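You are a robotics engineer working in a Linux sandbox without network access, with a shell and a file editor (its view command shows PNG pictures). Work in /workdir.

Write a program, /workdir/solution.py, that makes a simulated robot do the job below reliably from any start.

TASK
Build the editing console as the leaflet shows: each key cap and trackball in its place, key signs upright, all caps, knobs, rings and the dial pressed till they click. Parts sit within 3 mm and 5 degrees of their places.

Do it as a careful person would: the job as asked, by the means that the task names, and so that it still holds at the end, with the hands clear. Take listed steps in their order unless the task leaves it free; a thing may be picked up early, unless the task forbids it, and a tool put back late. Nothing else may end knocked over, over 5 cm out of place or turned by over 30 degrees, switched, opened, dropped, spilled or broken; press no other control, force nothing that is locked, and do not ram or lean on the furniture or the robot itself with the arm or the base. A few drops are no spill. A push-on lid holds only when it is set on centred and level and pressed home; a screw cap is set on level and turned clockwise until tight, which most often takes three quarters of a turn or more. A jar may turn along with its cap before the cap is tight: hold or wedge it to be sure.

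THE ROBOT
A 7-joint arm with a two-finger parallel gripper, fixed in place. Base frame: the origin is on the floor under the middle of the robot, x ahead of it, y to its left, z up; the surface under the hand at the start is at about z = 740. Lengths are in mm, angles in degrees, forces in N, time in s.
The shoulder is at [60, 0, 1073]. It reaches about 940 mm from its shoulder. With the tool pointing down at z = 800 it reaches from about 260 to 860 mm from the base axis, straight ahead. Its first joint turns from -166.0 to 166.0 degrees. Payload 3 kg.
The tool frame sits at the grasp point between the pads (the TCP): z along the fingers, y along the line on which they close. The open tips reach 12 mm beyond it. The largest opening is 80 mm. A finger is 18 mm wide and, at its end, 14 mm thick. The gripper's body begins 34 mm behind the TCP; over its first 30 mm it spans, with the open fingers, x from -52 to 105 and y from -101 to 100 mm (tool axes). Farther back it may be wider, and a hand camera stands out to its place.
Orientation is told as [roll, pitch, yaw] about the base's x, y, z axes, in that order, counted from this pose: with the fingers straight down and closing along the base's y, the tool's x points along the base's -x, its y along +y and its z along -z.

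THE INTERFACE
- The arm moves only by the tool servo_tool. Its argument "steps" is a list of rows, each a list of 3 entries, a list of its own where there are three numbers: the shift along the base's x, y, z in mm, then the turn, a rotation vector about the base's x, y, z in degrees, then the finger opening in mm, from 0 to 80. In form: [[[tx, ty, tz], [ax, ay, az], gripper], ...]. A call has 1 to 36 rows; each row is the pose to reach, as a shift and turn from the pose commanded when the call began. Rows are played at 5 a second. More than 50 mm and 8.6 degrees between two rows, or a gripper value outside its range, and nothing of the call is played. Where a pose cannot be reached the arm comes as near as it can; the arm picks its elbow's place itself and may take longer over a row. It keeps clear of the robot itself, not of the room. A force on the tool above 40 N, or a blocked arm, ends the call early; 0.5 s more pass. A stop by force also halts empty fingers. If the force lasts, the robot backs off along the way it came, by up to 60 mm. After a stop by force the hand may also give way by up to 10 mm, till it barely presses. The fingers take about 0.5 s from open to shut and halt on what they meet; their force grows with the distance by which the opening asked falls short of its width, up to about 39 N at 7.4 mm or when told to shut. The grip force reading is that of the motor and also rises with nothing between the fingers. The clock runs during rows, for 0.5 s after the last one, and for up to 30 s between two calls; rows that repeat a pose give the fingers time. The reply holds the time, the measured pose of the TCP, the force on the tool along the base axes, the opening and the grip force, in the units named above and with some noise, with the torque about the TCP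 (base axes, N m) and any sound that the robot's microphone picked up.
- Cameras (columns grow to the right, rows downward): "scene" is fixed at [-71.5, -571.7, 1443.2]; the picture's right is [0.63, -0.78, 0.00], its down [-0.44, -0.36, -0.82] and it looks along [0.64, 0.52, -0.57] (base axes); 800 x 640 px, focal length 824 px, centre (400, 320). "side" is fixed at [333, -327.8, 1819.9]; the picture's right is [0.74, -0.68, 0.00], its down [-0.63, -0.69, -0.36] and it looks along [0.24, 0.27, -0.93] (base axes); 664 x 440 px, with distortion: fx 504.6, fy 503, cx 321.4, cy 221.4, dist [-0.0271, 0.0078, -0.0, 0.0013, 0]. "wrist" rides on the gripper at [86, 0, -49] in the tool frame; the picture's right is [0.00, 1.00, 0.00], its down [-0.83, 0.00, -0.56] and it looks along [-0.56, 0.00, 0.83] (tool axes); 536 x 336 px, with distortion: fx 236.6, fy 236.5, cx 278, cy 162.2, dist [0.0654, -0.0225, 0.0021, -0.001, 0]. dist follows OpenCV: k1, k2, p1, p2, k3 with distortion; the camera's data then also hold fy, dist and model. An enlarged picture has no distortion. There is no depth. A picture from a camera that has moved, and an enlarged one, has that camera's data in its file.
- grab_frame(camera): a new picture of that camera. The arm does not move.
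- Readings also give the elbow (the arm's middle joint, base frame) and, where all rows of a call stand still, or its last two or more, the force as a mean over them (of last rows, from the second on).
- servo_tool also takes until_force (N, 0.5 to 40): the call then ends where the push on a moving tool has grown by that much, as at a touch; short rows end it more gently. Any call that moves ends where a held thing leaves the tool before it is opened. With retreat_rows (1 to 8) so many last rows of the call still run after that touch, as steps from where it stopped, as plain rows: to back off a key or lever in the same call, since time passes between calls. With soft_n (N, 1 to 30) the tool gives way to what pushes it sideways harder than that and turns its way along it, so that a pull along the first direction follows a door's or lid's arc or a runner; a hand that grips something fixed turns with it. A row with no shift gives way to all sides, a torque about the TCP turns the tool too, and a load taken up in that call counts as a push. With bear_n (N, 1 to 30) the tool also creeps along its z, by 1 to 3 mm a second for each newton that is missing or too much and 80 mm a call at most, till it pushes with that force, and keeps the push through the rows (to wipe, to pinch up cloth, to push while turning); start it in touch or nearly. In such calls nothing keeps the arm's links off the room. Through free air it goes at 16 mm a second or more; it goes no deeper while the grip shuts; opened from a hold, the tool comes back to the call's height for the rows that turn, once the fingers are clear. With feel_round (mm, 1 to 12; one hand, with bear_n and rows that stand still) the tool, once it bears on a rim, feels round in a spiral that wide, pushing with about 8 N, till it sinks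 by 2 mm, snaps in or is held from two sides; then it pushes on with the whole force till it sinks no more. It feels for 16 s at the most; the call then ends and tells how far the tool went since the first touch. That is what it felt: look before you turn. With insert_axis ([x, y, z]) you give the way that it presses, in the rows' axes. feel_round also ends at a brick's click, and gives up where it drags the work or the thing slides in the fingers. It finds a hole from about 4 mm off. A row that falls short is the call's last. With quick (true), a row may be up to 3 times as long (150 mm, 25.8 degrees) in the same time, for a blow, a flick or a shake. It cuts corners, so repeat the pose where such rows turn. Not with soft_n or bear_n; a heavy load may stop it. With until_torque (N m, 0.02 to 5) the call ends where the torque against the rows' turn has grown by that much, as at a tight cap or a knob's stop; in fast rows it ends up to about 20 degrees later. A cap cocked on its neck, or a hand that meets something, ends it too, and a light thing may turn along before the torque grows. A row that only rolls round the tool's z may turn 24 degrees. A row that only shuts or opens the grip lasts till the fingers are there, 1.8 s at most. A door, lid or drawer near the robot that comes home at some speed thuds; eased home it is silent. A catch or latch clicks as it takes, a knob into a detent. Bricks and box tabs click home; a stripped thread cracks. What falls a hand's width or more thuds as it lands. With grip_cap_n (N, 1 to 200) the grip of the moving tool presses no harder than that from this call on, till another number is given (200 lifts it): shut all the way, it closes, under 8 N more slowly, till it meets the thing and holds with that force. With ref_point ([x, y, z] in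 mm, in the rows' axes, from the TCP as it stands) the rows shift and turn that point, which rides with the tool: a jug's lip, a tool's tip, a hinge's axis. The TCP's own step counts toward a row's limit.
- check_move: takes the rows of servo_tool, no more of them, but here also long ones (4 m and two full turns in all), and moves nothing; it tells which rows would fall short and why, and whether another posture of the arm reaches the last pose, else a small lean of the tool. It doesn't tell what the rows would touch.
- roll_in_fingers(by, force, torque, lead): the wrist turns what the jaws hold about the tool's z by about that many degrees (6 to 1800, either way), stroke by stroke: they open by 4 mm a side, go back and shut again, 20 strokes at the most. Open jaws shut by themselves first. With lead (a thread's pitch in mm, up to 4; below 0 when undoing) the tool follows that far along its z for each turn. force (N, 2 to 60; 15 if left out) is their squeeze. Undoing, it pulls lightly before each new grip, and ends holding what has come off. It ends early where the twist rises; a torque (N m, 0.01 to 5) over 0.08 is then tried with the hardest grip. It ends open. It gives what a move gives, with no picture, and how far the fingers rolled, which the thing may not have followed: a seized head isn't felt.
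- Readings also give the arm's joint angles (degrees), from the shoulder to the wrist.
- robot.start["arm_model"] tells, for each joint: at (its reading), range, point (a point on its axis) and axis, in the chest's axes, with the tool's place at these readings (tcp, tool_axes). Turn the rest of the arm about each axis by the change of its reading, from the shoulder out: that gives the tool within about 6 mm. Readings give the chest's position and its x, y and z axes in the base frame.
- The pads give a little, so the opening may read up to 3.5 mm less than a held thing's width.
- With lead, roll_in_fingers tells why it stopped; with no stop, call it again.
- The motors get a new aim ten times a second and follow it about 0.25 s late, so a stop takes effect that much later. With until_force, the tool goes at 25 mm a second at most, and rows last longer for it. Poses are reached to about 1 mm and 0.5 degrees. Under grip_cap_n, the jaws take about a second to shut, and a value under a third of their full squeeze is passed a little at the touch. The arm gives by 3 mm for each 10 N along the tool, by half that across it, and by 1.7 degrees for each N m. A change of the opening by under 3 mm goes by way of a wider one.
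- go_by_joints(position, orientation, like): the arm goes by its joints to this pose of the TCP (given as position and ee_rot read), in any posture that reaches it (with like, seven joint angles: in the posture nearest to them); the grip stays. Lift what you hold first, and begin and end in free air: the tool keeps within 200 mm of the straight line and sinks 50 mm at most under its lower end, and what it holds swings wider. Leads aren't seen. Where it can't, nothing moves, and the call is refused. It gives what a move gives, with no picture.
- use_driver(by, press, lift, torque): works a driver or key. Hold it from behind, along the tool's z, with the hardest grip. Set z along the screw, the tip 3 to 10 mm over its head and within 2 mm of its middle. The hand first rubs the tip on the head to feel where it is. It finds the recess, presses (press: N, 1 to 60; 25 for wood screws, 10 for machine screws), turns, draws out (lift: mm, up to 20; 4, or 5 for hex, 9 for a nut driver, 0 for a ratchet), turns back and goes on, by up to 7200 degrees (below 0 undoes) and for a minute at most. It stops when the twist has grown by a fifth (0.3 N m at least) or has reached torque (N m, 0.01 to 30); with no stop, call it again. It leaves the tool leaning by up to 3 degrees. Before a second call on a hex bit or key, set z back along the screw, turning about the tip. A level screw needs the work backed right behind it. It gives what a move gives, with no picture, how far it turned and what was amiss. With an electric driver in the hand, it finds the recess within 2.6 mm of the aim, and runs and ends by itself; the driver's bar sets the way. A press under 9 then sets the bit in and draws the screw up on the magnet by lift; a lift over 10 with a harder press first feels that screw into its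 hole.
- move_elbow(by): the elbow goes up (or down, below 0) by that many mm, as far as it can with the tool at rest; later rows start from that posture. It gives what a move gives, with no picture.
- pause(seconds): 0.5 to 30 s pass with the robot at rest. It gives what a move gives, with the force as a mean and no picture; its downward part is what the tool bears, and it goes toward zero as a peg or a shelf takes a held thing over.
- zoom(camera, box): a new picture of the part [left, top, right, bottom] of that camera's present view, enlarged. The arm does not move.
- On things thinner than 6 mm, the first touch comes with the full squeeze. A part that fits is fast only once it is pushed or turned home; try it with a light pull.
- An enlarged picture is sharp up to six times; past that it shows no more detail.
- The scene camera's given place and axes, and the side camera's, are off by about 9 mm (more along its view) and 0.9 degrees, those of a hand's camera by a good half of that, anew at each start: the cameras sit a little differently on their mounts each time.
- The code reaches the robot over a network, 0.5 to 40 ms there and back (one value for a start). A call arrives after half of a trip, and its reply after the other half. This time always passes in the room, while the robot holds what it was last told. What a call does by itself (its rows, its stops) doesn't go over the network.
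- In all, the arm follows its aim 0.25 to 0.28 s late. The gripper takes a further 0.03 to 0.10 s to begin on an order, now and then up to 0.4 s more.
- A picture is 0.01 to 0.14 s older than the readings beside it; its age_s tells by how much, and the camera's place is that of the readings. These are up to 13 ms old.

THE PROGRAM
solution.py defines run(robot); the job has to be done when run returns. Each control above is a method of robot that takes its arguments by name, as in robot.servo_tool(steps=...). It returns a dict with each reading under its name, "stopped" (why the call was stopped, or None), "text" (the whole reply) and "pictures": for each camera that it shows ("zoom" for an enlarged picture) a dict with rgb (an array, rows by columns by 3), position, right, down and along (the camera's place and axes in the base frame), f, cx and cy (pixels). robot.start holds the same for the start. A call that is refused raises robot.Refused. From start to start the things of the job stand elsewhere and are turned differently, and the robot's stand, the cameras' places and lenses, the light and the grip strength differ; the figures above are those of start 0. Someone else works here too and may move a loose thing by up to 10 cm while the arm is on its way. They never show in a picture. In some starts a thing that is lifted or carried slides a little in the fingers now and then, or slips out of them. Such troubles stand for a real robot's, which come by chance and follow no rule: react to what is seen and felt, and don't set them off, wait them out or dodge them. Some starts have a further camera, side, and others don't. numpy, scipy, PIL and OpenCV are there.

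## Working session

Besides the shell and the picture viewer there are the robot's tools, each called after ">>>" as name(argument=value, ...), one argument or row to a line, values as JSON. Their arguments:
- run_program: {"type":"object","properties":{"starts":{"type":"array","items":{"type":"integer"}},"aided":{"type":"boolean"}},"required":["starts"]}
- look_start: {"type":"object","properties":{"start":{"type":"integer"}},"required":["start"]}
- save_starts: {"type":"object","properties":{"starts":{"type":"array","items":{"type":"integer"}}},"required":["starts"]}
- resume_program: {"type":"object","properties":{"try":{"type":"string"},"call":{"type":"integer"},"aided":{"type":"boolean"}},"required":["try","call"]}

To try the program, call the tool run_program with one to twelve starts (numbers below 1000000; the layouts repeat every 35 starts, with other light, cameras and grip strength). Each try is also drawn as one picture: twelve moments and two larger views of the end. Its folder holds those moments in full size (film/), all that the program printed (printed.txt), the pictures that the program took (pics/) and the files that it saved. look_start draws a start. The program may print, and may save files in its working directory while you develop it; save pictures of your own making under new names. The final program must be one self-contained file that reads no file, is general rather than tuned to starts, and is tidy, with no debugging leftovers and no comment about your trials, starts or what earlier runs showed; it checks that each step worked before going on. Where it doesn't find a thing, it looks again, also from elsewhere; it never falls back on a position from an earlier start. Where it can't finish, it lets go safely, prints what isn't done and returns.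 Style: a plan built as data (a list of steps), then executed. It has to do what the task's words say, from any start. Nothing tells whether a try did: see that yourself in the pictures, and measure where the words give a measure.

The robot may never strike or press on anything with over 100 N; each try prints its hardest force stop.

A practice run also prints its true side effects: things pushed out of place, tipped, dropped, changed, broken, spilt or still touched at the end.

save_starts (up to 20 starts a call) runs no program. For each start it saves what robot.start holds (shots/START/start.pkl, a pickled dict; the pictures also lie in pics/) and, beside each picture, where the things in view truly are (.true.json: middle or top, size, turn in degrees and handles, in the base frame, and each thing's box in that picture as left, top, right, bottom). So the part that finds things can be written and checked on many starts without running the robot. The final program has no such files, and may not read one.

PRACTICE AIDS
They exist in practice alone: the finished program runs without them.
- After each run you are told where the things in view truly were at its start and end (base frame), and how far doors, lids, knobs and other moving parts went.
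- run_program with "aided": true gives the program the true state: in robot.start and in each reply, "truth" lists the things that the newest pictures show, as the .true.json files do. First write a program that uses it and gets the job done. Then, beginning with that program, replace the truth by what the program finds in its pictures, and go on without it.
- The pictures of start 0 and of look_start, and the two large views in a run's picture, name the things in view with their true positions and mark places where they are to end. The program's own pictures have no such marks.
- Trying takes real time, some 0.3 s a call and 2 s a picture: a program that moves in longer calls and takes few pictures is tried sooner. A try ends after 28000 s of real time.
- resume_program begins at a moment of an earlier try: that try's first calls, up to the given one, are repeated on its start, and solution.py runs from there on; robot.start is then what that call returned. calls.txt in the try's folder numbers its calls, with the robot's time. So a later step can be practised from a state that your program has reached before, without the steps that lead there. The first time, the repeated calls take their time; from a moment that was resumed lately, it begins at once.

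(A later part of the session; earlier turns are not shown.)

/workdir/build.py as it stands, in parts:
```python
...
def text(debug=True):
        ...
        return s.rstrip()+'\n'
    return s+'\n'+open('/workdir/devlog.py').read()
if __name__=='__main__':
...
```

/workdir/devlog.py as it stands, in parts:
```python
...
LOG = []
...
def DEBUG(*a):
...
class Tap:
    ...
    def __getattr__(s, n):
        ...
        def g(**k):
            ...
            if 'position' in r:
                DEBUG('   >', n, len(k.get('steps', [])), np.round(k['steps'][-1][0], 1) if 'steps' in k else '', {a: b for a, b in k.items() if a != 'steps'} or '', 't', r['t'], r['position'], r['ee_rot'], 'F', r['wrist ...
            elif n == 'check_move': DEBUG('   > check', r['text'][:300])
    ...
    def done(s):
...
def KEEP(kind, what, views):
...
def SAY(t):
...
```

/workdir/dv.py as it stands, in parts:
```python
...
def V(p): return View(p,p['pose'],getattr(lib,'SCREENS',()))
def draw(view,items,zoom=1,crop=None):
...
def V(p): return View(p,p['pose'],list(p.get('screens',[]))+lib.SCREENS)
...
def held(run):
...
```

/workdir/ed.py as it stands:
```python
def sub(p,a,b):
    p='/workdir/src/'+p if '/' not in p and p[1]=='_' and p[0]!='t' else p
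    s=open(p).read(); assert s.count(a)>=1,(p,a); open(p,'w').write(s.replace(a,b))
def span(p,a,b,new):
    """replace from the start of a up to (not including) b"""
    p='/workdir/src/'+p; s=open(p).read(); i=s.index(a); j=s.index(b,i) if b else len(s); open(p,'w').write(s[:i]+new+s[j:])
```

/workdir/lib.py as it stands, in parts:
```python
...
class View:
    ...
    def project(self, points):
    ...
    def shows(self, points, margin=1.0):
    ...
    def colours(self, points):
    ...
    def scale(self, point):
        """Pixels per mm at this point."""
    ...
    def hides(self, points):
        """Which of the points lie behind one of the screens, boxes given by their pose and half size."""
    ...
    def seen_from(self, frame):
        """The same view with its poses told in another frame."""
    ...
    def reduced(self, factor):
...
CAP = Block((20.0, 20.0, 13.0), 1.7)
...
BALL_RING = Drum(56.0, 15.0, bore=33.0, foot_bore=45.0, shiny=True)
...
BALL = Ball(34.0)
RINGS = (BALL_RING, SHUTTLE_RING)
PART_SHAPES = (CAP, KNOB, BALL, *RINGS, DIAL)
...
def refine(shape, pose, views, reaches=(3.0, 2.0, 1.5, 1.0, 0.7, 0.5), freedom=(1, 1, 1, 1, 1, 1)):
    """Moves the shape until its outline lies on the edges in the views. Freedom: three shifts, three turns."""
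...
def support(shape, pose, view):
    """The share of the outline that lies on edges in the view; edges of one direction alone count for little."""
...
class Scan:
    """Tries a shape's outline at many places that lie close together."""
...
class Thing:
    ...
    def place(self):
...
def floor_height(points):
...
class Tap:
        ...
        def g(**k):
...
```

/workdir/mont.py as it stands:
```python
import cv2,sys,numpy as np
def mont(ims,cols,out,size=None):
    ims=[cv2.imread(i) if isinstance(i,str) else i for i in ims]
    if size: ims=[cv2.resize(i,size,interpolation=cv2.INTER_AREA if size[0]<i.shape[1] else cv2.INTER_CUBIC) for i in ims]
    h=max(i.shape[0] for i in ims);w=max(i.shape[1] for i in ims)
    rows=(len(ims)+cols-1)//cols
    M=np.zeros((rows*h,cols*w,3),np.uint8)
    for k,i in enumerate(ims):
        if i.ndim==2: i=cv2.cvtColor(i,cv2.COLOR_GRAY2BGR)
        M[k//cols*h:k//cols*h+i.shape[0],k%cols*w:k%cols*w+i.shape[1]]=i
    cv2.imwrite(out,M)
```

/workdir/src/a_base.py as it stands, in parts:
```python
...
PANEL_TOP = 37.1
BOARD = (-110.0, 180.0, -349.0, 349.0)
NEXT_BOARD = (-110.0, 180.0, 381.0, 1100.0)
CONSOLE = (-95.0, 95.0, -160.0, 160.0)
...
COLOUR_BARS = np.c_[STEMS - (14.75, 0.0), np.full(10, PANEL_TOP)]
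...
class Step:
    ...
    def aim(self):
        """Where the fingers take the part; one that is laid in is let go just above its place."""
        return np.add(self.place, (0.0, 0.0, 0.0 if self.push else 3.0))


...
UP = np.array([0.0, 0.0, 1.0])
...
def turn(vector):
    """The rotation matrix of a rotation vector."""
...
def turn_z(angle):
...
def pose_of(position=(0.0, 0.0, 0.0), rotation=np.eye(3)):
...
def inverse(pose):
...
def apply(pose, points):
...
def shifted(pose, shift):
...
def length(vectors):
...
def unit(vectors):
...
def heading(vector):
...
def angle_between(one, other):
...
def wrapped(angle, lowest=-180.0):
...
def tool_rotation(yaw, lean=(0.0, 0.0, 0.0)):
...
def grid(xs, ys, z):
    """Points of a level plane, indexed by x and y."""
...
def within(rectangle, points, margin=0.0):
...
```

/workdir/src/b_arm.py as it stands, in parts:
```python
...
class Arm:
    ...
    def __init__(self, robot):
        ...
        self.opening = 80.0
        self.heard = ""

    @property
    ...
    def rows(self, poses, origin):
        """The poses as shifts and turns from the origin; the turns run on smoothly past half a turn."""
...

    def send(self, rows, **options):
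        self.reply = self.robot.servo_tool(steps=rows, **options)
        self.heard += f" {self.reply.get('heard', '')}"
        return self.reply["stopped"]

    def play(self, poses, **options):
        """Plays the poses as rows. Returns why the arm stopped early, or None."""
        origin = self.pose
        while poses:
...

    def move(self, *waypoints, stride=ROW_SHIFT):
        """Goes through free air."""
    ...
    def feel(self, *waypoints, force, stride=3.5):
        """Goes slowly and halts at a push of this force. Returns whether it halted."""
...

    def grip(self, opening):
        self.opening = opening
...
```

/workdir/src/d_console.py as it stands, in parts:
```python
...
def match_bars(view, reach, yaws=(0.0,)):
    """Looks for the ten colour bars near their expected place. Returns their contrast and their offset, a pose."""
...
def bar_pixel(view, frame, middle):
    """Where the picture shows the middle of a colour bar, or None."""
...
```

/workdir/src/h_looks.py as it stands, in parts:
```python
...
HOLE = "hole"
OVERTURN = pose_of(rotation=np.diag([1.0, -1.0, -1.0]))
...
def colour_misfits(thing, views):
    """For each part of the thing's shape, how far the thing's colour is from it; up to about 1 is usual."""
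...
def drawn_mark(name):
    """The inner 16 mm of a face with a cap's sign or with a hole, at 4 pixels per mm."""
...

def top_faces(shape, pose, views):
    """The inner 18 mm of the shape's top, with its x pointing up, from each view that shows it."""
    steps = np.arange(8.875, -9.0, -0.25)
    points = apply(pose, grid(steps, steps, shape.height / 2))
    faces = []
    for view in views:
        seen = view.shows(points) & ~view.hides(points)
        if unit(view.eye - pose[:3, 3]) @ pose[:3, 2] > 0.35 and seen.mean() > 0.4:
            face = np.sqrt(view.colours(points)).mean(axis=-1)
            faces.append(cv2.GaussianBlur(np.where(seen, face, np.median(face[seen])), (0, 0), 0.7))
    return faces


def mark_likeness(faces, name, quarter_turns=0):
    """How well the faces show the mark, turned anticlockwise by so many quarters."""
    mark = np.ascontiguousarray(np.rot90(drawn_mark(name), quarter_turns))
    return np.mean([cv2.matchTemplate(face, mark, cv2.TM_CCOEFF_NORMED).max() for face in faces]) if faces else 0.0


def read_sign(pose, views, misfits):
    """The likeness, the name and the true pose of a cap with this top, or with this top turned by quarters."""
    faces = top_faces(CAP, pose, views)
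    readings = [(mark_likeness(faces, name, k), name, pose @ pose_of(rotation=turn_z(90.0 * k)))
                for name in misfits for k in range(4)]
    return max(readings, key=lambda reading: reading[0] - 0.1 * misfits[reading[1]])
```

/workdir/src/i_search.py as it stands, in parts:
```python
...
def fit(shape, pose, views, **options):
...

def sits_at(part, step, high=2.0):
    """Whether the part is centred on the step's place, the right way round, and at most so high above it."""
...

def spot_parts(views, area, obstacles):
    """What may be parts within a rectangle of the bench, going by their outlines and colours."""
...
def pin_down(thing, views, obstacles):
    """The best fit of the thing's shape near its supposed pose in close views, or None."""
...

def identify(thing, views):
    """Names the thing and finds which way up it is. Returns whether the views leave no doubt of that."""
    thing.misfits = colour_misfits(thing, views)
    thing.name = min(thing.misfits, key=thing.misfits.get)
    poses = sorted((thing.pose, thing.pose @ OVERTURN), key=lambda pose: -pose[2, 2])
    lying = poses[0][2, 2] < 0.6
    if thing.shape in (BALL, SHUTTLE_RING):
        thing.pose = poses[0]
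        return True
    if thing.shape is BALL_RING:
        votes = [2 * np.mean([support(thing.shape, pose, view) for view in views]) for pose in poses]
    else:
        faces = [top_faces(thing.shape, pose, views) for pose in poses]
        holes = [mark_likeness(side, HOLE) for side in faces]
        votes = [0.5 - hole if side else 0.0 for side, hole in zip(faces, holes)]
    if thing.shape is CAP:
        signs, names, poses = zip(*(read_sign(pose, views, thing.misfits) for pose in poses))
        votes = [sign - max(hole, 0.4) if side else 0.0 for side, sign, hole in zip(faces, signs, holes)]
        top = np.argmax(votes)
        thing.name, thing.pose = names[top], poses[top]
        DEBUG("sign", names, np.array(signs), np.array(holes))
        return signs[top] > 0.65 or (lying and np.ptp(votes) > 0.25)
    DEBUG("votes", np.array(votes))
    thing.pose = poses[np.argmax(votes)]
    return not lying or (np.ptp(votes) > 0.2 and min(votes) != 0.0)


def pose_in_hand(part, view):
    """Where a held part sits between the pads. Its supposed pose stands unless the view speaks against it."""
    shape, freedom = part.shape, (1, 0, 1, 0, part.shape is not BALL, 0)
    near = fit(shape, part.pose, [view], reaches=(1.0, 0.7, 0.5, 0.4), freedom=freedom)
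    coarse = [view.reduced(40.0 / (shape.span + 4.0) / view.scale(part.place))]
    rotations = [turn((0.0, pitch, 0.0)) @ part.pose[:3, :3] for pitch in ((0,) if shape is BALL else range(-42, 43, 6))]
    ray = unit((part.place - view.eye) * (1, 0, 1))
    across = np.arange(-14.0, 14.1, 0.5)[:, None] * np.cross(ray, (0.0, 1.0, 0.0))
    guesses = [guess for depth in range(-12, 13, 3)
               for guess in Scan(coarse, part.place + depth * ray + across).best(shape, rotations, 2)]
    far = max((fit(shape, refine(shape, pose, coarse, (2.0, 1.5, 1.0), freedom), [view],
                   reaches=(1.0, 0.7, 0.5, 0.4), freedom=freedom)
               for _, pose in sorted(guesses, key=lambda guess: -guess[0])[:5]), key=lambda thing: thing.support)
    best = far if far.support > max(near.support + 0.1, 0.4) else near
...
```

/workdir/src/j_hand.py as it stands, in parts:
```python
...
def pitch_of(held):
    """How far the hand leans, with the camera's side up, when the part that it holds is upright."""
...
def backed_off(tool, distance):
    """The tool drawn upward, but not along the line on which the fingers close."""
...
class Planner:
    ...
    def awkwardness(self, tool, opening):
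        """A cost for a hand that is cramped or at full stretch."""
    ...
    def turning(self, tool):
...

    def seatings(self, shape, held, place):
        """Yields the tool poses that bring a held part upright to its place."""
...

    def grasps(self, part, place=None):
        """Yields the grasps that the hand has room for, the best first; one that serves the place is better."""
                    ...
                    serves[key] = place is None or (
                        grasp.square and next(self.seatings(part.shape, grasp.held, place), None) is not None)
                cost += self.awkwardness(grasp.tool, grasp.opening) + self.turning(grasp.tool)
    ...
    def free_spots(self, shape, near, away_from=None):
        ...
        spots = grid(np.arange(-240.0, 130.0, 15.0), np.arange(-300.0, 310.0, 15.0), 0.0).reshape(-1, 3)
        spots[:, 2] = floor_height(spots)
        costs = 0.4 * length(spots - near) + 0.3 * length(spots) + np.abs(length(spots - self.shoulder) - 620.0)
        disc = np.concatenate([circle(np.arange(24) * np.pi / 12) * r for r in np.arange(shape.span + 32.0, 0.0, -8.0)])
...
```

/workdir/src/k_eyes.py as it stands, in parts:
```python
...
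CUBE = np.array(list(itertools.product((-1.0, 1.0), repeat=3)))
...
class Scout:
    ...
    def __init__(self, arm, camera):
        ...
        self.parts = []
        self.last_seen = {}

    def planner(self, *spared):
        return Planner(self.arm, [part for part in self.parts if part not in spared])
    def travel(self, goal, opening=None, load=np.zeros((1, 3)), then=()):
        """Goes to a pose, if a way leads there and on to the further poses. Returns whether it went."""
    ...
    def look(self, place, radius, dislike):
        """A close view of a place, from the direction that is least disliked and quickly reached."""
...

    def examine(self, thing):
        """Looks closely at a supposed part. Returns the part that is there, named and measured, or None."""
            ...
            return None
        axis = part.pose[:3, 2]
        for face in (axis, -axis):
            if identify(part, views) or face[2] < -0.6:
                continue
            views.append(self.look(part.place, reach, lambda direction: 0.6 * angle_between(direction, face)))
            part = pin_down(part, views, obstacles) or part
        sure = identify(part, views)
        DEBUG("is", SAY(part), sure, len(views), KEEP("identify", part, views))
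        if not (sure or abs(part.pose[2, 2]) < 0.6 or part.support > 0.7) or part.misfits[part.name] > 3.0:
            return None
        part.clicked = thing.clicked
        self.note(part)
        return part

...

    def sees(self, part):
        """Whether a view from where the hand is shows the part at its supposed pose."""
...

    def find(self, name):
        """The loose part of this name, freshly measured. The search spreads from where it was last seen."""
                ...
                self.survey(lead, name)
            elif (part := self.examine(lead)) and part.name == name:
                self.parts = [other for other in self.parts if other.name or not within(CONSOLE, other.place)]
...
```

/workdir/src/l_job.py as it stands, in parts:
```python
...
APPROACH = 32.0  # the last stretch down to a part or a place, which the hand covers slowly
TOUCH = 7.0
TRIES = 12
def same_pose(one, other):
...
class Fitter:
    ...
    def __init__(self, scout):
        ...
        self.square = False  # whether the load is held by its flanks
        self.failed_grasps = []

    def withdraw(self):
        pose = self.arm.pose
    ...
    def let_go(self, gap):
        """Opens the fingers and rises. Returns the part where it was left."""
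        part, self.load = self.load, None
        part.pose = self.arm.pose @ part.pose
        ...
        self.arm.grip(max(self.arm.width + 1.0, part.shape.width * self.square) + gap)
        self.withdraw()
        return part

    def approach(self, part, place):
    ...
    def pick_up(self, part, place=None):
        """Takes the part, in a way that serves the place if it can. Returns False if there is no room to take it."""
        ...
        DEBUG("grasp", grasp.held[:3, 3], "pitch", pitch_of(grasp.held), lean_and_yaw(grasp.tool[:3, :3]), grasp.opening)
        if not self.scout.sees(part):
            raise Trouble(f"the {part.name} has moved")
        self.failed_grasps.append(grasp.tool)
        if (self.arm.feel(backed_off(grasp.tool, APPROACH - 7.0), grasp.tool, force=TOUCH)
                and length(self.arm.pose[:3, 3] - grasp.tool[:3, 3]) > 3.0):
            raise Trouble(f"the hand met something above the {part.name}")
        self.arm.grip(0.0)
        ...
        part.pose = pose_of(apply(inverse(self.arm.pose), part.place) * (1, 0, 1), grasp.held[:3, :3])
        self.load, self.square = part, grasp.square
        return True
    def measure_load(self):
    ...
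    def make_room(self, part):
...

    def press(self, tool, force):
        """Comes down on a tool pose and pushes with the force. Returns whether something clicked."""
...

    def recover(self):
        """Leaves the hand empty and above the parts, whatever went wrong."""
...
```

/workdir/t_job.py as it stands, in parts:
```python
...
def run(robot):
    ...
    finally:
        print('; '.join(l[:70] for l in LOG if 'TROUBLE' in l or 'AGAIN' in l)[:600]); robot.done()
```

View /workdir/v/k.png

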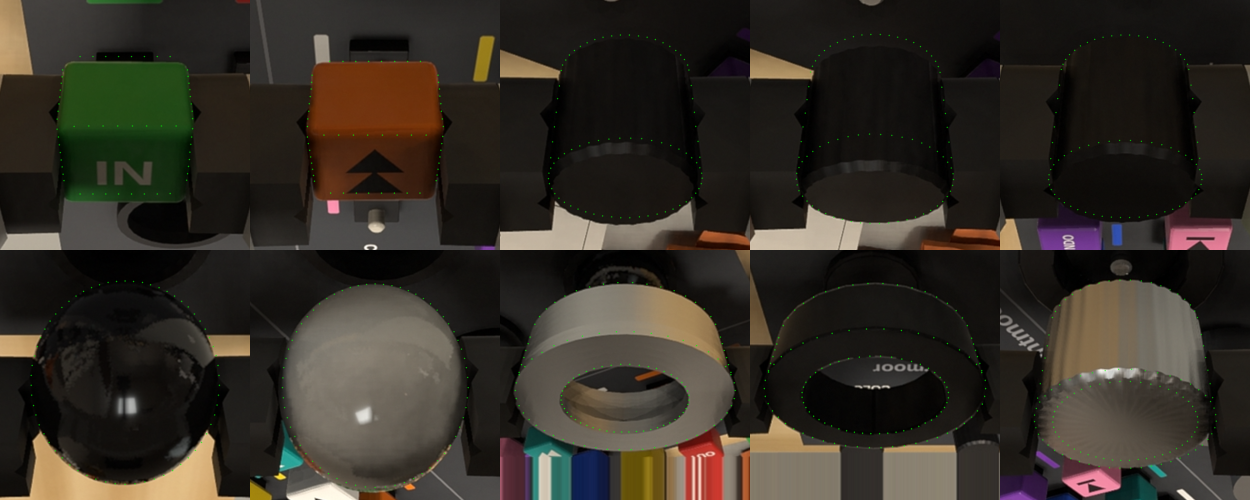

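```bash
cd /workdir && cat > trk.py <<'E'
import re,sys,numpy as np
np.set_printoptions(suppress=True,precision=1,linewidth=200)
def track(run):
    cmd=None; out=[]
    for l in open(f'runs/{run}/log.txt'):
        m=re.match(r"\[(\d+)\]\s+> servo_tool (\d+) \[(.*?)\] (.*?) t ([\d.]+) \[(.*?)\]",l)
        if not m: continue
        sh=np.array(m[3].split(),float); pos=np.array(m[6].split(','),float)
        if cmd is None or 'stopped' in l or 'bear_n' in l: cmd=pos.copy(); out.append((int(m[1]),'reset',0,sh,pos-cmd)); continue
        cmd=cmd+sh; kind='feel' if 'until' in m[4] else 'still' if not sh.any() else 'fast' if np.linalg.norm(sh)>30 else 'small'
        out.append((int(m[1]),kind,int(m[2]),sh,pos-cmd))
    return out
if __name__=='__main__':
    o=track(sys.argv[1])
    for r in o:
        if int(sys.argv[2])<=r[0]<=int(sys.argv[3]): print(*r)
E
python3 trk.py 017_start0 44 100
```

```text
46 fast 5 [139.4  10.4  10.4] [ 0.3  0.4 -0.9]
48 fast 7 [ 12.6 260.   -2. ] [-2.4  0.5 -2.4]
50 small 2 [ 2.7 -4.1  1.5] [-2.2  0.9 -2.3]
52 fast 7 [ -0.1 269.6  -0.1] [-0.1  2.7 -1.7]
54 small 2 [-2.1 -5.8 -0.6] [-0.3  2.1 -1.5]
57 fast 7 [-28.5 247.3   5.6] [-3.   0.8 -0.5]
59 fast 6 [ -43.4  -10.8 -218.5] [-3.4 -0.2  1.6]
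61 fast 5 [  -1.4 -172.    13.2] [0.5 1.9 1.8]
63 fast 5 [-45.1  91.5 -88.8] [-1.3  1.5 -0.1]
65 feel 10 [  1.8   0.4 -30.1] [-1.6  0.6 -0.1]
66 still 1 [0. 0. 0.] [-1.6  0.6 -0.2]
67 fast 25 [  82.1 -150.1   63.7] [-2.2  0.6 -0.6]
69 small 2 [ 0.6  0.  -5.6] [-1.6  1.3 -0.7]
70 feel 14 [ -0.6  -0.7 -25.9] [-1.9  1.5 -1.6]
71 still 1 [0. 0. 0.] [-2.5  0.7 -0.8]
72 fast 3 [ 0.   0.2 49. ] [-2.   0.2 -1.1]
74 fast 7 [-225.   104.1   17.3] [-2.1  1.6  3. ]
76 fast 5 [-148.8   86.4   11.1] [-2.8  1.3  1.8]
78 fast 20 [102.5  -9.7 -88.4] [-3.3 -0.8 -1.6]
80 feel 10 [  0.5   2.1 -28.6] [-2.1  0.9 -1. ]
81 still 1 [0. 0. 0.] [-2.1  0.9 -1. ]
82 fast 23 [ 227.4 -184.7   85.8] [ 0.   0.7 -1.4]
83 fast 6 [ 43.3 -35.2 -13.2] [-1.   0.6 -2.5]
85 small 2 [-1.   0.3 -4.5] [-1.3  1.2 -2.3]
86 feel 14 [  0.3  -0.6 -26.2] [-1.4  1.5 -2.2]
87 still 1 [0. 0. 0.] [-1.4  1.5 -2.2]
88 fast 3 [ 0.   0.  48.1] [-1.3  0.4 -0.6]
90 fast 5 [-99.7  65.2  23.4] [-2.2  1.2 -0.3]
92 fast 5 [174.2   0.5  14.9] [-3.  -1.4  0.8]
94 fast 21 [-92.1  44.1 -89.5] [-1.4 -0.  -0.8]
96 feel 10 [ -1.6  -1.4 -30.4] [-1.4  1.5 -0.9]
97 still 1 [0. 0. 0.] [-1.4  1.5 -0.9]
98 fast 23 [  19.2 -144.8   63.4] [-2.4  0.6 -0.6]
100 small 2 [ 1.  -0.2 -8. ] [-1.9  0.1  0.5]
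```

```bash
cd /workdir && python3 - <<'E'
from ed import *
# arm
span('b_arm.py','    def send(','    def play(','''    def send(self, rows, **options):
        self.reply = self.robot.servo_tool(steps=rows, **options)
        heard = str(self.reply.get("heard", ""))
        if "pop" in heard or "snap" in heard:
            self.clicked = "pop" not in heard
        return self.reply["stopped"]

''')
sub('b_arm.py','        self.heard = ""\n','        self.clicked = False  # whether a part was heard to snap in, and not to pop off again since\n')
span('b_arm.py','    def grip(',None,'''    def settle(self, pose):
        """Goes a short way and makes up for the play in the joints."""
        for _ in range(3):
            self.move(pose, stride=12.0)
            if length(self.pose[:2, 3] - pose[:2, 3]) < 0.8:
                break

    def stay(self, count=1, **options):
        return self.send(self.rows([self.pose] * count, self.pose), **options)

    def bear(self, force, count, **options):
        """Pushes straight down with a force, for a count of rows."""
        return self.stay(count, bear_n=force, insert_axis=[0.0, 0.0, -1.0], **options)

    def grip(self, opening):
        self.opening = opening
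        self.stay()


''')
# looks
span('h_looks.py','def top_faces(',None,'''def top_faces(shape, pose, views):
    """The inner 18 mm of the shape's top, with its x pointing up, and the part of it that is in sight, per view."""
    steps = np.arange(8.875, -9.0, -0.25)
    points = apply(pose, grid(steps, steps, shape.height / 2))
    faces = []
    for view in views:
        seen = view.shows(points) & ~view.hides(points - 2.5 * UP)
        if unit(view.eye - pose[:3, 3]) @ pose[:3, 2] > 0.35 and seen.mean() > 0.4:
            face = np.sqrt(view.colours(points)).mean(axis=-1)
            faces.append((cv2.GaussianBlur(np.where(seen, face, np.median(face[seen])), (0, 0), 0.7), seen))
    return faces


def mark_likeness(faces, name, quarter_turns=0):
    """How well the faces show the mark, turned anticlockwise by so many quarters."""
    mark = np.rot90(drawn_mark(name), quarter_turns)
    return np.mean([cv2.matchTemplate(face, mark * seen[4:-4, 4:-4], cv2.TM_CCOEFF_NORMED).max()
                    for face, seen in faces] or [0.0])


def read_sign(pose, views, misfits):
    """The likeness, the name and the true pose of a cap with this top, or with this top turned by quarters."""
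    faces = top_faces(CAP, pose, views)
    readings = [(mark_likeness(faces, name, k), name, pose @ pose_of(rotation=turn_z(90.0 * k)))
                for name in misfits if misfits[name] < min(misfits.values()) + 1.5 for k in range(4)]
    return max(readings, key=lambda reading: reading[0] - 0.1 * misfits[reading[1]])


''')
span('i_search.py','def identify(',None,'''def identify(thing, views):
    """Names the thing and finds which way up it is. Returns whether the views leave no doubt of that."""
    thing.misfits = colour_misfits(thing, views)
    thing.name = min(thing.misfits, key=thing.misfits.get)
    poses = sorted((thing.pose, thing.pose @ OVERTURN), key=lambda pose: -pose[2, 2])
    if thing.shape is BALL_RING:
        poses.sort(key=lambda pose: -sum(support(thing.shape, pose, view) for view in views))
    if thing.shape in (BALL, *RINGS):
        thing.pose = poses[0]
        return True
    faces = [top_faces(thing.shape, pose, views) for pose in poses]
    holes = np.array([mark_likeness(side, HOLE) for side in faces])
    if thing.shape is not CAP:
        thing.pose = poses[np.argmax([0.5 - hole if side else 0.0 for side, hole in zip(faces, holes)])]
        DEBUG("holes", holes)
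        return holes.max() > 0.6 or all(faces) or thing.pose[2, 2] > 0.6
    signs, names, poses = zip(*(read_sign(pose, views, thing.misfits) for pose in poses))
    votes = np.maximum(signs, 0.3) - np.maximum(holes, 0.3)
    top = np.argmax(votes)
    thing.name, thing.pose = names[top], poses[top]
    DEBUG("sign", names, np.array(signs), holes)
    return max(signs[top], holes[1 - top]) > 0.62 and np.ptp(votes) > 0.08


def pose_in_hand(part, view):
    """Where a held part sits between the pads. Its supposed pose stands unless the view speaks against it."""
    shape, freedom, reaches = part.shape, (1, 1, 1, 0, part.shape is not BALL, 0), (1.0, 0.7, 0.5, 0.4)
    near = max((fit(shape, shifted(part.pose, z * UP), [view], reaches=reaches, freedom=(0, 1, 1, 0, 0, 0))
                for z in (-0.8, 0.8)), key=lambda thing: thing.support)
    coarse = [view.reduced(40.0 / (shape.span + 4.0) / view.scale(part.place))]
    rotations = [turn((0.0, pitch, 0.0)) @ part.pose[:3, :3] for pitch in ((0,) if shape is BALL else range(-40, 41, 4))]
    ray = unit((part.place - view.eye) * (1, 0, 1))
    across = np.arange(-14.0, 14.1, 0.4)[:, None] * np.cross(ray, (0.0, 1.0, 0.0))
    guesses = [guess for depth in range(-12, 13, 2)
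               for guess in Scan(coarse, part.place + depth * ray + across).best(shape, rotations, 3)]
    fits = [fit(shape, refine(shape, pose, coarse, (1.5, 1.0), freedom), [view], reaches=reaches, freedom=freedom)
            for _, pose in sorted(guesses, key=lambda guess: -guess[0])[:12]]

    def belief(thing):
        change = length((thing.place - part.place)[::2]) + 0.2 * angle_between(thing.pose[:3, 2], part.pose[:3, 2])
        return thing.support + 0.1 * (thing is near) - 0.008 * change

    best = max([near, *fits], key=belief)
    slid = best.support > 0.3 and (best is not near or abs(best.place[2] - part.place[2]) > 1.5)
    DEBUG("in hand", *[f"{t.place - part.place} {wrapped(pitch_of(t.pose) - pitch_of(part.pose)):.1f} s={t.support:.2f};" for t in (near, max(fits, key=belief))], "SLID" if slid else "", KEEP("held", part, [view]))
    return pose_of(best.place * (1, 0, 1), best.pose[:3, :3]) if slid else part.pose


''')
span('i_search.py','def sits_at(','def spot_parts','')
# console drift
open('src/d_console.py','a').write('''def console_drift(view, drift):
    """The console's pose on the bench, from a view of its colour bars and its last known pose."""
    drift = drift @ match_bars(view.seen_from(drift), 16.0, np.arange(-5.0, 5.1, 1.0))[1]
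    sighted = [(bar, pixel) for bar in COLOUR_BARS if (pixel := bar_pixel(view, drift, bar)) is not None]
    if len(sighted) < 5:
        return None
    bars, pixels = map(np.array, zip(*sighted))

    def moved(x):
        return drift @ pose_of((*x[:2], 0.0), turn_z(x[2]))

    return moved(least_squares(lambda x: np.ravel(view.project(apply(moved(x), bars)) - pixels), np.zeros(3),
                               loss="soft_l1", f_scale=0.3).x)


''')
sub('k_eyes.py','''        self.last_seen = {}
''','''        self.last_seen = {}
        self.drift = np.eye(4)  # how far the console has slid on the bench
''')
span('k_eyes.py','    def sees(','    def find(','''    def glance(self, part):
        """The part as one view from where the hand is shows it near its supposed pose, or None."""
        view = self.view(part.place + (part.shape.span + 6.0) * CUBE)
        seen = fit(part.shape, part.pose, [view], reaches=(2.0, 1.5, 1.0, 0.7, 0.5),
                   freedom=(1, 1, 0, 0, 0, part.shape is not BALL))
        DEBUG("sees", part.name, seen.place - part.place, angle_between(seen.pose[:3, 0], part.pose[:3, 0]), seen.support, KEEP("sees", part, [view]))
        if seen.support < 0.35 or length(seen.place - part.place) > 2.5:
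            return None
        identify(seen, [view])
        return seen

    def sits_at(self, part, step, high=2.0):
        """Whether the step's part is centred on its place, the right way round, and at most so high above it."""
        pose = inverse(self.drift @ pose_of(step.place)) @ part.pose
        return (part.name == step.part and length(pose[:2, 3]) < 2.5 and -2.5 < pose[2, 3] < high
                and (part.shape is BALL or pose[2, 2] > 0.98) and (part.shape is not CAP or abs(heading(pose[:, 0])) < 4.0))

    def track_console(self):
        view = self.look(COLOUR_BARS.mean(axis=0), 115.0, lambda direction: angle_between(direction, (-0.3, 0.0, 1.0)))
        drift = console_drift(view, self.drift)
        DEBUG("drift", None if drift is None else (drift[:2, 3], heading(drift[:, 0])), KEEP("drift", None, [view]))
        self.drift = self.drift if drift is None else drift

''')
sub('k_eyes.py','''        axis = part.pose[:3, 2]
        for face in (axis, -axis):
            if identify(part, views) or face[2] < -0.6:
                continue
            views.append(self.look(part.place, reach, lambda direction: 0.6 * angle_between(direction, face)))
            part = pin_down(part, views, obstacles) or part
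        sure = identify(part, views)
''','''        sure = identify(part, views)
        for face in (part.pose[:3, 2], -part.pose[:3, 2]):
            if not sure and face[2] > -0.6:
                views.append(self.look(part.place, reach, lambda direction: 0.6 * angle_between(direction, face)))
                part = pin_down(part, views, obstacles) or part
                sure = identify(part, views)
''')
# planner
sub('a_base.py','0.0 if self.push else 3.0','0.0 if self.push else 4.5')
span('j_hand.py','    def seatings(','    def grasps(','''    def seatings(self, shape, held, place, slack):
        """Yields the tool poses that bring a held part upright to its place, with so much slack for the fingertips."""
        for yaw in (0.0,) if shape is CAP else np.arange(0.0, 360.0, 15.0):
            tool = pose_of(place, turn_z(yaw)) @ inverse(held)
            if abs(pitch_of(held)) < 22.0 + 3.0 * slack and self.fits(shifted(tool, slack * UP), shape.width + 5.0):
                yield tool

    def seating(self, shape, held, place):
        return min(self.seatings(shape, held, place, 2.0), default=None,
                   key=lambda tool: self.awkwardness(tool, shape.width + 5.0) + self.turning(tool))

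''')
sub('j_hand.py','next(self.seatings(part.shape, grasp.held, place), None)','next(self.seatings(part.shape, grasp.held, place, -0.3), None)')
sub('j_hand.py','''        spots[:, 2] = floor_height(spots)
''','''        spots = spots[~within(CONSOLE, spots, 20.0)]
        spots[:, 2] = floor_height(spots)
''')
# job
sub('l_job.py','''        if not self.scout.sees(part):
''','''        self.arm.settle(backed_off(grasp.tool, 23.0))
        if self.scout.glance(part) is None:
''')
sub('l_job.py','''        if (self.arm.feel(backed_off(grasp.tool, APPROACH - 7.0), grasp.tool, force=TOUCH)
                and length(self.arm.pose[:3, 3] - grasp.tool[:3, 3]) > 3.0):
''','''        if self.arm.feel(grasp.tool, force=TOUCH) and length(self.arm.pose[:3, 3] - grasp.tool[:3, 3]) > 3.0:
''')
sub('l_job.py','TOUCH = 7.0','TOUCH = 5.0')
span('l_job.py','    def press(','    def recover(','''    def press(self, force):
        """Bears down, then eases off gently: a hand that springs back would pull the part off again."""
        self.arm.bear(force, 7)
        self.arm.bear(3.0, 3)

    def hover(self, step):
        """Brings the load over its place. Returns the tool pose that seats it, or None if it is not held fit for that."""
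        load, planner = self.load, self.scout.planner()
        tool = planner.seating(load.shape, load.pose, step.aim) if self.square else None
        if tool is None or not self.scout.travel(shifted(tool, APPROACH * UP), load=load.skin, then=[tool]):
            return None
        self.measure_load()
        tool = self.scout.planner().seating(load.shape, load.pose, step.aim) if self.square else None
        if tool is not None and not same_pose(self.arm.pose, shifted(tool, APPROACH * UP)):
            self.arm.move(shifted(tool, APPROACH * UP))
        return None if tool is None else self.scout.drift @ tool

    def insert(self, step):
        """Puts the load into its place and presses it. Returns whether it went in."""
        arm = self.arm
        for _ in range(2):
            if (tool := self.hover(step)) is None:
                return False
            arm.settle(shifted(tool, 15.0 * UP))
            arm.clicked = False
            arm.feel(shifted(tool, -3.0 * UP * bool(step.push)), force=TOUCH, stride=3.0)
            DEBUG("touch", arm.pose[:3, 3] - tool[:3, 3])
            if not step.push:
                return arm.pose[2, 3] < tool[2, 3] + 8.0
            if arm.pose[2, 3] > tool[2, 3] + 2.8:
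                self.console_shaken = True
                arm.bear(9.0, 2, feel_round=4.0)
                DEBUG("FELT", arm.pose[:3, 3] - tool[:3, 3], arm.reply["stopped"])
            if arm.clicked or arm.pose[2, 3] < tool[2, 3] + 4.5:
                self.press(step.push)
                DEBUG("pressed", arm.clicked, arm.pose[:3, 3] - tool[:3, 3])
                if arm.clicked or arm.pose[2, 3] < tool[2, 3] + 2.8:
                    return True
        return False

    def press_home(self, part, step):
        """Presses on the part with the fingertips. Returns whether it clicked, or is as deep as only a click takes it."""
        opening = 37.0 if part.shape in RINGS else 0.0
        planner = self.scout.planner(part)
        top = apply(self.scout.drift, step.place) + (part.shape.height / 2 + 12.0) * UP
        tools = [pose_of(top, tool_rotation(yaw)) for yaw in range(0, 360, 30)]
        for tool in sorted(tools, key=lambda tool: planner.awkwardness(tool, opening) + planner.turning(tool)):
            if self.scout.travel(shifted(tool, APPROACH * UP), opening, then=[tool]):
                self.arm.settle(shifted(tool, 15.0 * UP))
                self.arm.clicked, self.console_shaken = False, True
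                if self.arm.feel(shifted(tool, -4.0 * UP), force=TOUCH, stride=3.0):
                    self.press(step.push + 8.0)
                depth = tool[2, 3] - self.arm.pose[2, 3]
                DEBUG("PRESSED HOME", self.arm.clicked, self.arm.pose[:3, 3] - tool[:3, 3])
                self.withdraw()
                return self.arm.clicked or -0.6 < depth < 2.0
        return False

    def attempt(self, step):
        """Brings a step nearer to its end. Returns whether it is done."""
        scout = self.scout
        if self.console_shaken:
            self.console_shaken = False
            scout.track_console()
        part = scout.find(step.part)
        if scout.sits_at(part, step, high=12.0 if step.push else 2.0):
            if step.push and not (part.clicked and scout.sits_at(part, step)):
                part.clicked = self.press_home(part, step)
                return False
        elif not self.pick_up(part, step.aim):
            self.make_room(part)
            return False
        elif not self.insert(step):
            self.set_aside()
            return False
        else:
            self.let_go(5.0)
            part.pose, part.clicked = scout.drift @ pose_of(step.place), self.arm.clicked
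            seen = scout.glance(part)
            if not (seen and scout.sits_at(seen, step) and (part.clicked or not step.push)):
                return False
        part.pose, part.fitted = pose_of(step.place), True
        return True

''')
sub('l_job.py','''        self.failed_grasps = []
''','''        self.failed_grasps = []
        self.console_shaken = False
''')
sub('l_job.py','''        """Opens the fingers and rises. Returns the part where it was left."""
''','''        """Opens the fingers and rises."""
''')
sub('l_job.py','''        self.withdraw()
        return part
''','''        self.withdraw()
''')
sub('l_job.py','self.load, self.square = part, grasp.square','self.load, self.square, part.clicked = part, grasp.square, False')
sub('t_job.py',"'TROUBLE' in l or 'AGAIN' in l)[:600])","'TROUBLE' in l or 'AGAIN' in l)[:500], *[f'{k}={sum(k in l for l in LOG)}' for k in ('FELT','SLID','PRESSED HOME','pop','thud')])")
sub('devlog.py',"if a not in s.STD}","if a not in s.STD and not a.startswith('stopped')}")
E
python3 build.py t_job.py; python3 - <<'E'
from dv import *
ims=[]
for i,p,v in held('017_start0'):
    t=time.time(); q=pose_in_hand(p,v)
    if 'SLID' in LOG[-1]: print(i,p.name,p.place[::2],LOG[-1][12:],round(time.time()-t,2))
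for run in ('017_start0','016_start26'):
  K=pickle.load(open(f'runs/{run}/kept.pkl','rb'))
  for i,(n,k,w,vs) in enumerate(K):
    if k=='identify' and w[1][2,2]<.9:
        t=Thing(PART_SHAPES[w[0]],w[1]); print(i,identify(t,[V(p) for p in vs]),SAY(t),LOG[-1])
    if k=='sees':
        t=Thing(PART_SHAPES[w[0]],w[1]); v=V(vs[0]); s=fit(t.shape,t.pose,[v],reaches=(2.0, 1.5, 1.0, 0.7, 0.5),freedom=(1,1,0,0,0,t.shape is not BALL)); identify(s,[v])
        if s.name!=w[2] or (s.shape is not BALL and angle_between(s.pose[:3,2],t.pose[:3,2])>5) or s.misfits[s.name]>1.5: print('sees',i,w[2],SAY(s),s.misfits if len(s.misfits)<4 else '')
E
```

```text
28 blue cap [-0.8   8.26] [ 0.    0.21 -1.38] 0.0 s=0.64; [-0.48  0.22 -1.55] 1.1 s=0.85; SLID #3 0.11
76 pink cap [-0.36  7.82] [ 0.   -0.1  -0.68] 0.0 s=0.48; [-1.85 -0.09 -0.5 ] 3.0 s=0.85; SLID #13 0.1
77 pink cap [-0.36  7.82] [ 0.   -0.1  -1.08] 0.0 s=0.64; [-1.29 -0.11 -0.75] 3.2 s=0.87; SLID #14 0.1
136 ball ring [-2.12  6.76] [ 0.   -0.08 -0.53] 0.0 s=0.45; [ 0.39 -0.07  0.85] -4.8 s=0.88; SLID #24 0.11
145 ball ring [0.15 4.92] [ 0.   -0.31  0.45] 0.0 s=0.45; [-0.28 -0.34 -0.38] -6.0 s=0.84; SLID #26 0.11
31 False <purple cap [-75.1 371.8  10. ] tilt 90 yaw -170 s=0.00 c=0.2> [0] sign ('purple cap', 'purple cap') [0.   0.12] [0.   0.14]
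sees 32 purple cap <purple cap [-74.9 371.4  10. ] tilt 90 yaw -171 s=0.91 c=1.4> 
34 True <purple cap [-55.4 218.4  15.7] tilt 180 yaw 30 s=0.00 c=0.5> [0] sign ('purple cap', 'purple cap') [-0.25  0.  ] [0.82 0.  ]
sees 35 purple cap <purple cap [-55.1 218.   15.7] tilt 180 yaw 30 s=0.93 c=2.1> 
37 True <purple cap [-58.  220.9  19. ] tilt 90 yaw 101 s=0.00 c=0.5> [0] sign ('purple cap', 'purple cap') [0.87 0.  ] [-0.33  0.  ]
sees 43 purple cap <purple cap [71.2 -9.7 47.2] tilt 0 yaw -0 s=0.94 c=1.8> 
sees 51 orange cap <orange cap [142.8 329.2  15.5] tilt 0 yaw -105 s=0.91 c=1.7> 
sees 57 orange cap <orange cap [ 13.5 -77.8  43.4] tilt 0 yaw -12 s=0.94 c=2.1> 
sees 60 orange cap <orange cap [29.5 99.2 47.2] tilt 0 yaw 0 s=0.97 c=2.8> 
sees 66 white cap <white cap [29.3 62.7 47.2] tilt 0 yaw 0 s=0.95 c=1.9> 
sees 72 teal cap <teal cap [29.  27.3 47.2] tilt 0 yaw 0 s=0.97 c=1.5> 
sees 88 knob <knob [232.8 346.8   9.1] tilt 0 yaw -0 s=0.64 c=1.8> {'knob': np.float64(1.7855687000609344)}
sees 112 grey ball <white ball [-47.3  43.8  43.8] tilt 0 yaw 0 s=0.93 c=0.9> {'black ball': np.float64(4.871989080015513), 'grey ball': np.float64(1.13403674089469), 'white ball': np.float64(0.9335095742985613)}
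29 True <orange cap [-131.8  267.4    9.6] tilt 90 yaw 9 s=0.00 c=0.4> [0] sign ('orange cap', 'orange cap') [0.97 0.42] [0.57 0.65]
44 False <knob [ 76.8 369.3  10.1] tilt 90 yaw -75 s=0.00 c=0.5> [0] holes [0.   0.16]
```

```bash
cd /workdir && python3 - <<'E'
from dv import *
K=pickle.load(open(f'runs/017_start0/kept.pkl','rb')); n,k,w,vs=K[31]; vs=[V(p) for p in vs]; ims=[]
for pose in (w[1],w[1]@OVERTURN):
    for f,seen in top_faces(CAP,pose,vs): ims+= [cv2.normalize(f,None,0,255,cv2.NORM_MINMAX).astype(np.uint8),seen.astype(np.uint8)*255]
ims.append(draw(vs[1],[(CAP,w[1])],2,(w[1][:3,3],25)))
mont(ims,5,'v/k.png',(250,250))
E
```

```text
(no output)
```

View /workdir/v/k.png

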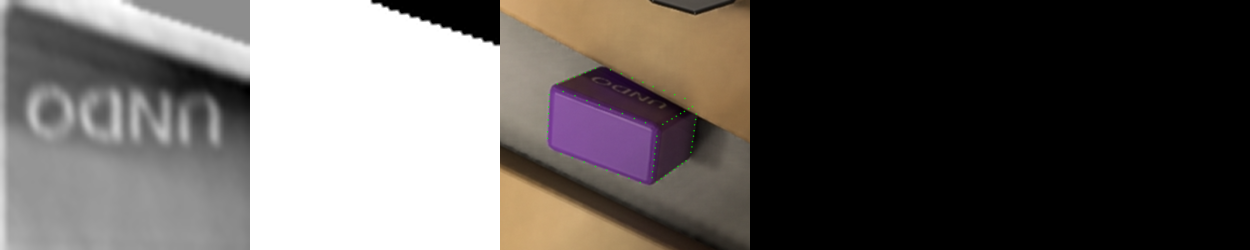

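```bash
cd /workdir && python3 - <<'E'
from dv import *
for run,i,x0 in (('017_start0',31,-110),('016_start26',44,100)):
    K=pickle.load(open(f'runs/{run}/kept.pkl','rb')); n,k,w,vs=K[i]
    for v in map(V,vs):
        for y0 in (349,381):
            ys=np.arange(y0-5,y0+5,.1); xs=w[1][0,3]+np.r_[np.arange(24,32.)]
            prof=v.colours(grid(xs,ys,9.0)).mean(axis=0); g=length(gaussian_filter1d(prof,3,axis=0,order=1)); print(run,'eye y',v.eye[1].round(),y0,ys[g.argmax()].round(1),g.max().round(1))
from ed import *
sub('h_looks.py','view.hides(points - 2.5 * UP)','view.hides(points - 5.0 * UP)')
sub('h_looks.py','faces.append((cv2.GaussianBlur(np.where(seen, face, np.median(face[seen])), (0, 0), 0.7), seen))','faces.append((unshaded(cv2.GaussianBlur(face, (0, 0), 0.7), seen), seen))')
sub('h_looks.py','mark * seen[4:-4, 4:-4]','unshaded(mark, seen[4:-4, 4:-4])')
sub('h_looks.py','def top_faces(','''def unshaded(image, seen):
    """The seen part of an image, less its gradual changes."""
    weight = np.float32(seen)
    shading = cv2.GaussianBlur(image * weight, (0, 0), 10.0) / (cv2.GaussianBlur(weight, (0, 0), 10.0) + 1e-6)
    return (image - shading) * weight


def top_faces(''')
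E
python3 build.py; cat > idt.py <<'E'
from dv import *
import sys
for run in sys.argv[1:]:
  K=pickle.load(open(f'runs/{run}/kept.pkl','rb'))
  for i,(n,k,w,vs) in enumerate(K):
    if k=='identify' and w[0] in (0,1,5):
        t=Thing(PART_SHAPES[w[0]],w[1]); vs=[V(p) for p in vs]; r=identify(t,vs); f=top_faces(t.shape,t.pose,vs)
        print(i,r,t.name,round(angle_between(t.pose[:3,2],UP)),LOG[-1][-24:],np.array([mark_likeness(f,t.name,k) for k in (1,2,3)]) if w[0]==0 else '')
E
python3 idt.py 017_start0 016_start26 | awk '$5>10 || $4>10 || NR<12'
```

```text
017_start0 eye y 335.0 349 349.2 4.8
017_start0 eye y 335.0 381 379.6 7.9
017_start0 eye y 454.0 349 349.5 6.1
017_start0 eye y 454.0 381 380.5 3.4
016_start26 eye y 335.0 349 349.8 7.8
016_start26 eye y 335.0 381 380.2 8.1
016_start26 eye y 468.0 349 350.2 4.0
016_start26 eye y 468.0 381 381.0 4.7
11 True green cap 0 0.97 0.  ] [-0.15  0.  ] [0.14 0.58 0.12]
16 True red cap 0 0.95 0.  ] [-0.02  0.  ] [0.07 0.49 0.07]
21 True yellow cap 0  [0.88 0.  ] [0.16 0.  ] [0.12 0.38 0.11]
26 True blue cap 0 0.93 0.  ] [-0.11  0.  ] [0.01 0.59 0.02]
31 True purple cap 90 0.   0.71] [ 0.   -0.11] [0.08 0.54 0.08]
34 True purple cap 180  [-0.06  0.  ] [0.7 0. ] [0. 0. 0.]
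37 True purple cap 90 0.93 0.  ] [-0.17  0.  ] [0.05 0.71 0.05]
40 True purple cap 0 0.95 0.  ] [-0.14  0.  ] [0.05 0.69 0.03]
45 True brown cap 0  [0.99 0.  ] [0.05 0.  ] [-0.01  0.65  0.02]
50 True orange cap 0  [0.97 0.  ] [0.37 0.  ] [0.23 0.31 0.23]
56 True orange cap 0  [0.97 0.  ] [0.37 0.  ] [0.24 0.31 0.25]
62 True white cap 0  [0.97 0.  ] [0.66 0.  ] [0.46 0.31 0.46]
68 True teal cap 5 0.96 0.  ] [-0.15  0.  ] [0.27 0.31 0.25]
74 True pink cap 0  [0.97 0.  ] [0.19 0.  ] [-0.    0.62  0.03]
80 True knob 0 [0] holes [0. 0.] 
87 True knob 0 [0] holes [-0.01  0.  ] 
90 True knob 0 [0] holes [0.06 0.  ] 
155 True dial 0 [0] holes [0.05 0.  ] 
11 True green cap 0 0.97 0.  ] [-0.15  0.  ] [0.14 0.58 0.11]
14 True red cap 0 ap') [0.95 0.  ] [0. 0.] [0.07 0.54 0.06]
17 True yellow cap 0  [0.88 0.  ] [0.15 0.  ] [0.11 0.38 0.11]
20 True blue cap 0 0.93 0.  ] [-0.09  0.  ] [0.01 0.56 0.01]
23 True purple cap 0 0.95 0.  ] [-0.14  0.  ] [0.05 0.68 0.03]
26 True brown cap 0  [0.98 0.  ] [0.05 0.  ] [-0.03  0.64  0.  ]
29 True orange cap 90  [0.97 0.36] [0.38 0.71] [0.26 0.31 0.16]
32 True white cap 0  [0.98 0.  ] [0.66 0.  ] [0.45 0.3  0.45]
35 True teal cap 0 0.98 0.  ] [-0.14  0.  ] [0.25 0.31 0.25]
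38 True pink cap 0 ') [0.98 0.  ] [0.2 0. ] [0.   0.63 0.02]
41 True knob 0 [0] holes [-0.  0.] 
44 False knob 90 [0] holes [0.   0.03] 
68 True dial 0 [0] holes [0.04 0.  ] 
```

```bash
cd /workdir && python3 - <<'E'
from ed import *
sub('a_base.py','-349.0, 349.0','-350.0, 350.0'); sub('a_base.py','381.0','380.0')
sub('i_search.py','''    thing.misfits = colour_misfits(thing, views)
    thing.name = min(''','''    thing.misfits = colour_misfits(thing, views)
    if thing.name in thing.misfits and within(CONSOLE, thing.place):  # the glossy panel is a poor gauge of colour
        thing.misfits[thing.name] *= 0.5
    thing.name = min(''')
sub('i_search.py','0.5 - hole if side','0.3 - hole if side'); sub('i_search.py','holes.max() > 0.6','holes.max() > 0.5'); sub('i_search.py','> 0.62 and','> 0.6 and')
sub('k_eyes.py','''        identify(seen, [view])''','''        seen.name = part.name
        identify(seen, [view])''')
sub('k_eyes.py','def examine(self, thing):','def examine(self, thing, sought=""):')
sub('k_eyes.py','''        sure = identify(part, views)
        for face''','''        part.name = sought
        sure = identify(part, views)
        for face''')
sub('k_eyes.py','''                part = pin_down(part, views, obstacles) or part
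''','''                part.pose = (pin_down(part, views, obstacles) or part).pose
''')
sub('k_eyes.py','self.examine(lead)','self.examine(lead, name)')
E
python3 build.py t_job.py
```

```text
(no output)
```

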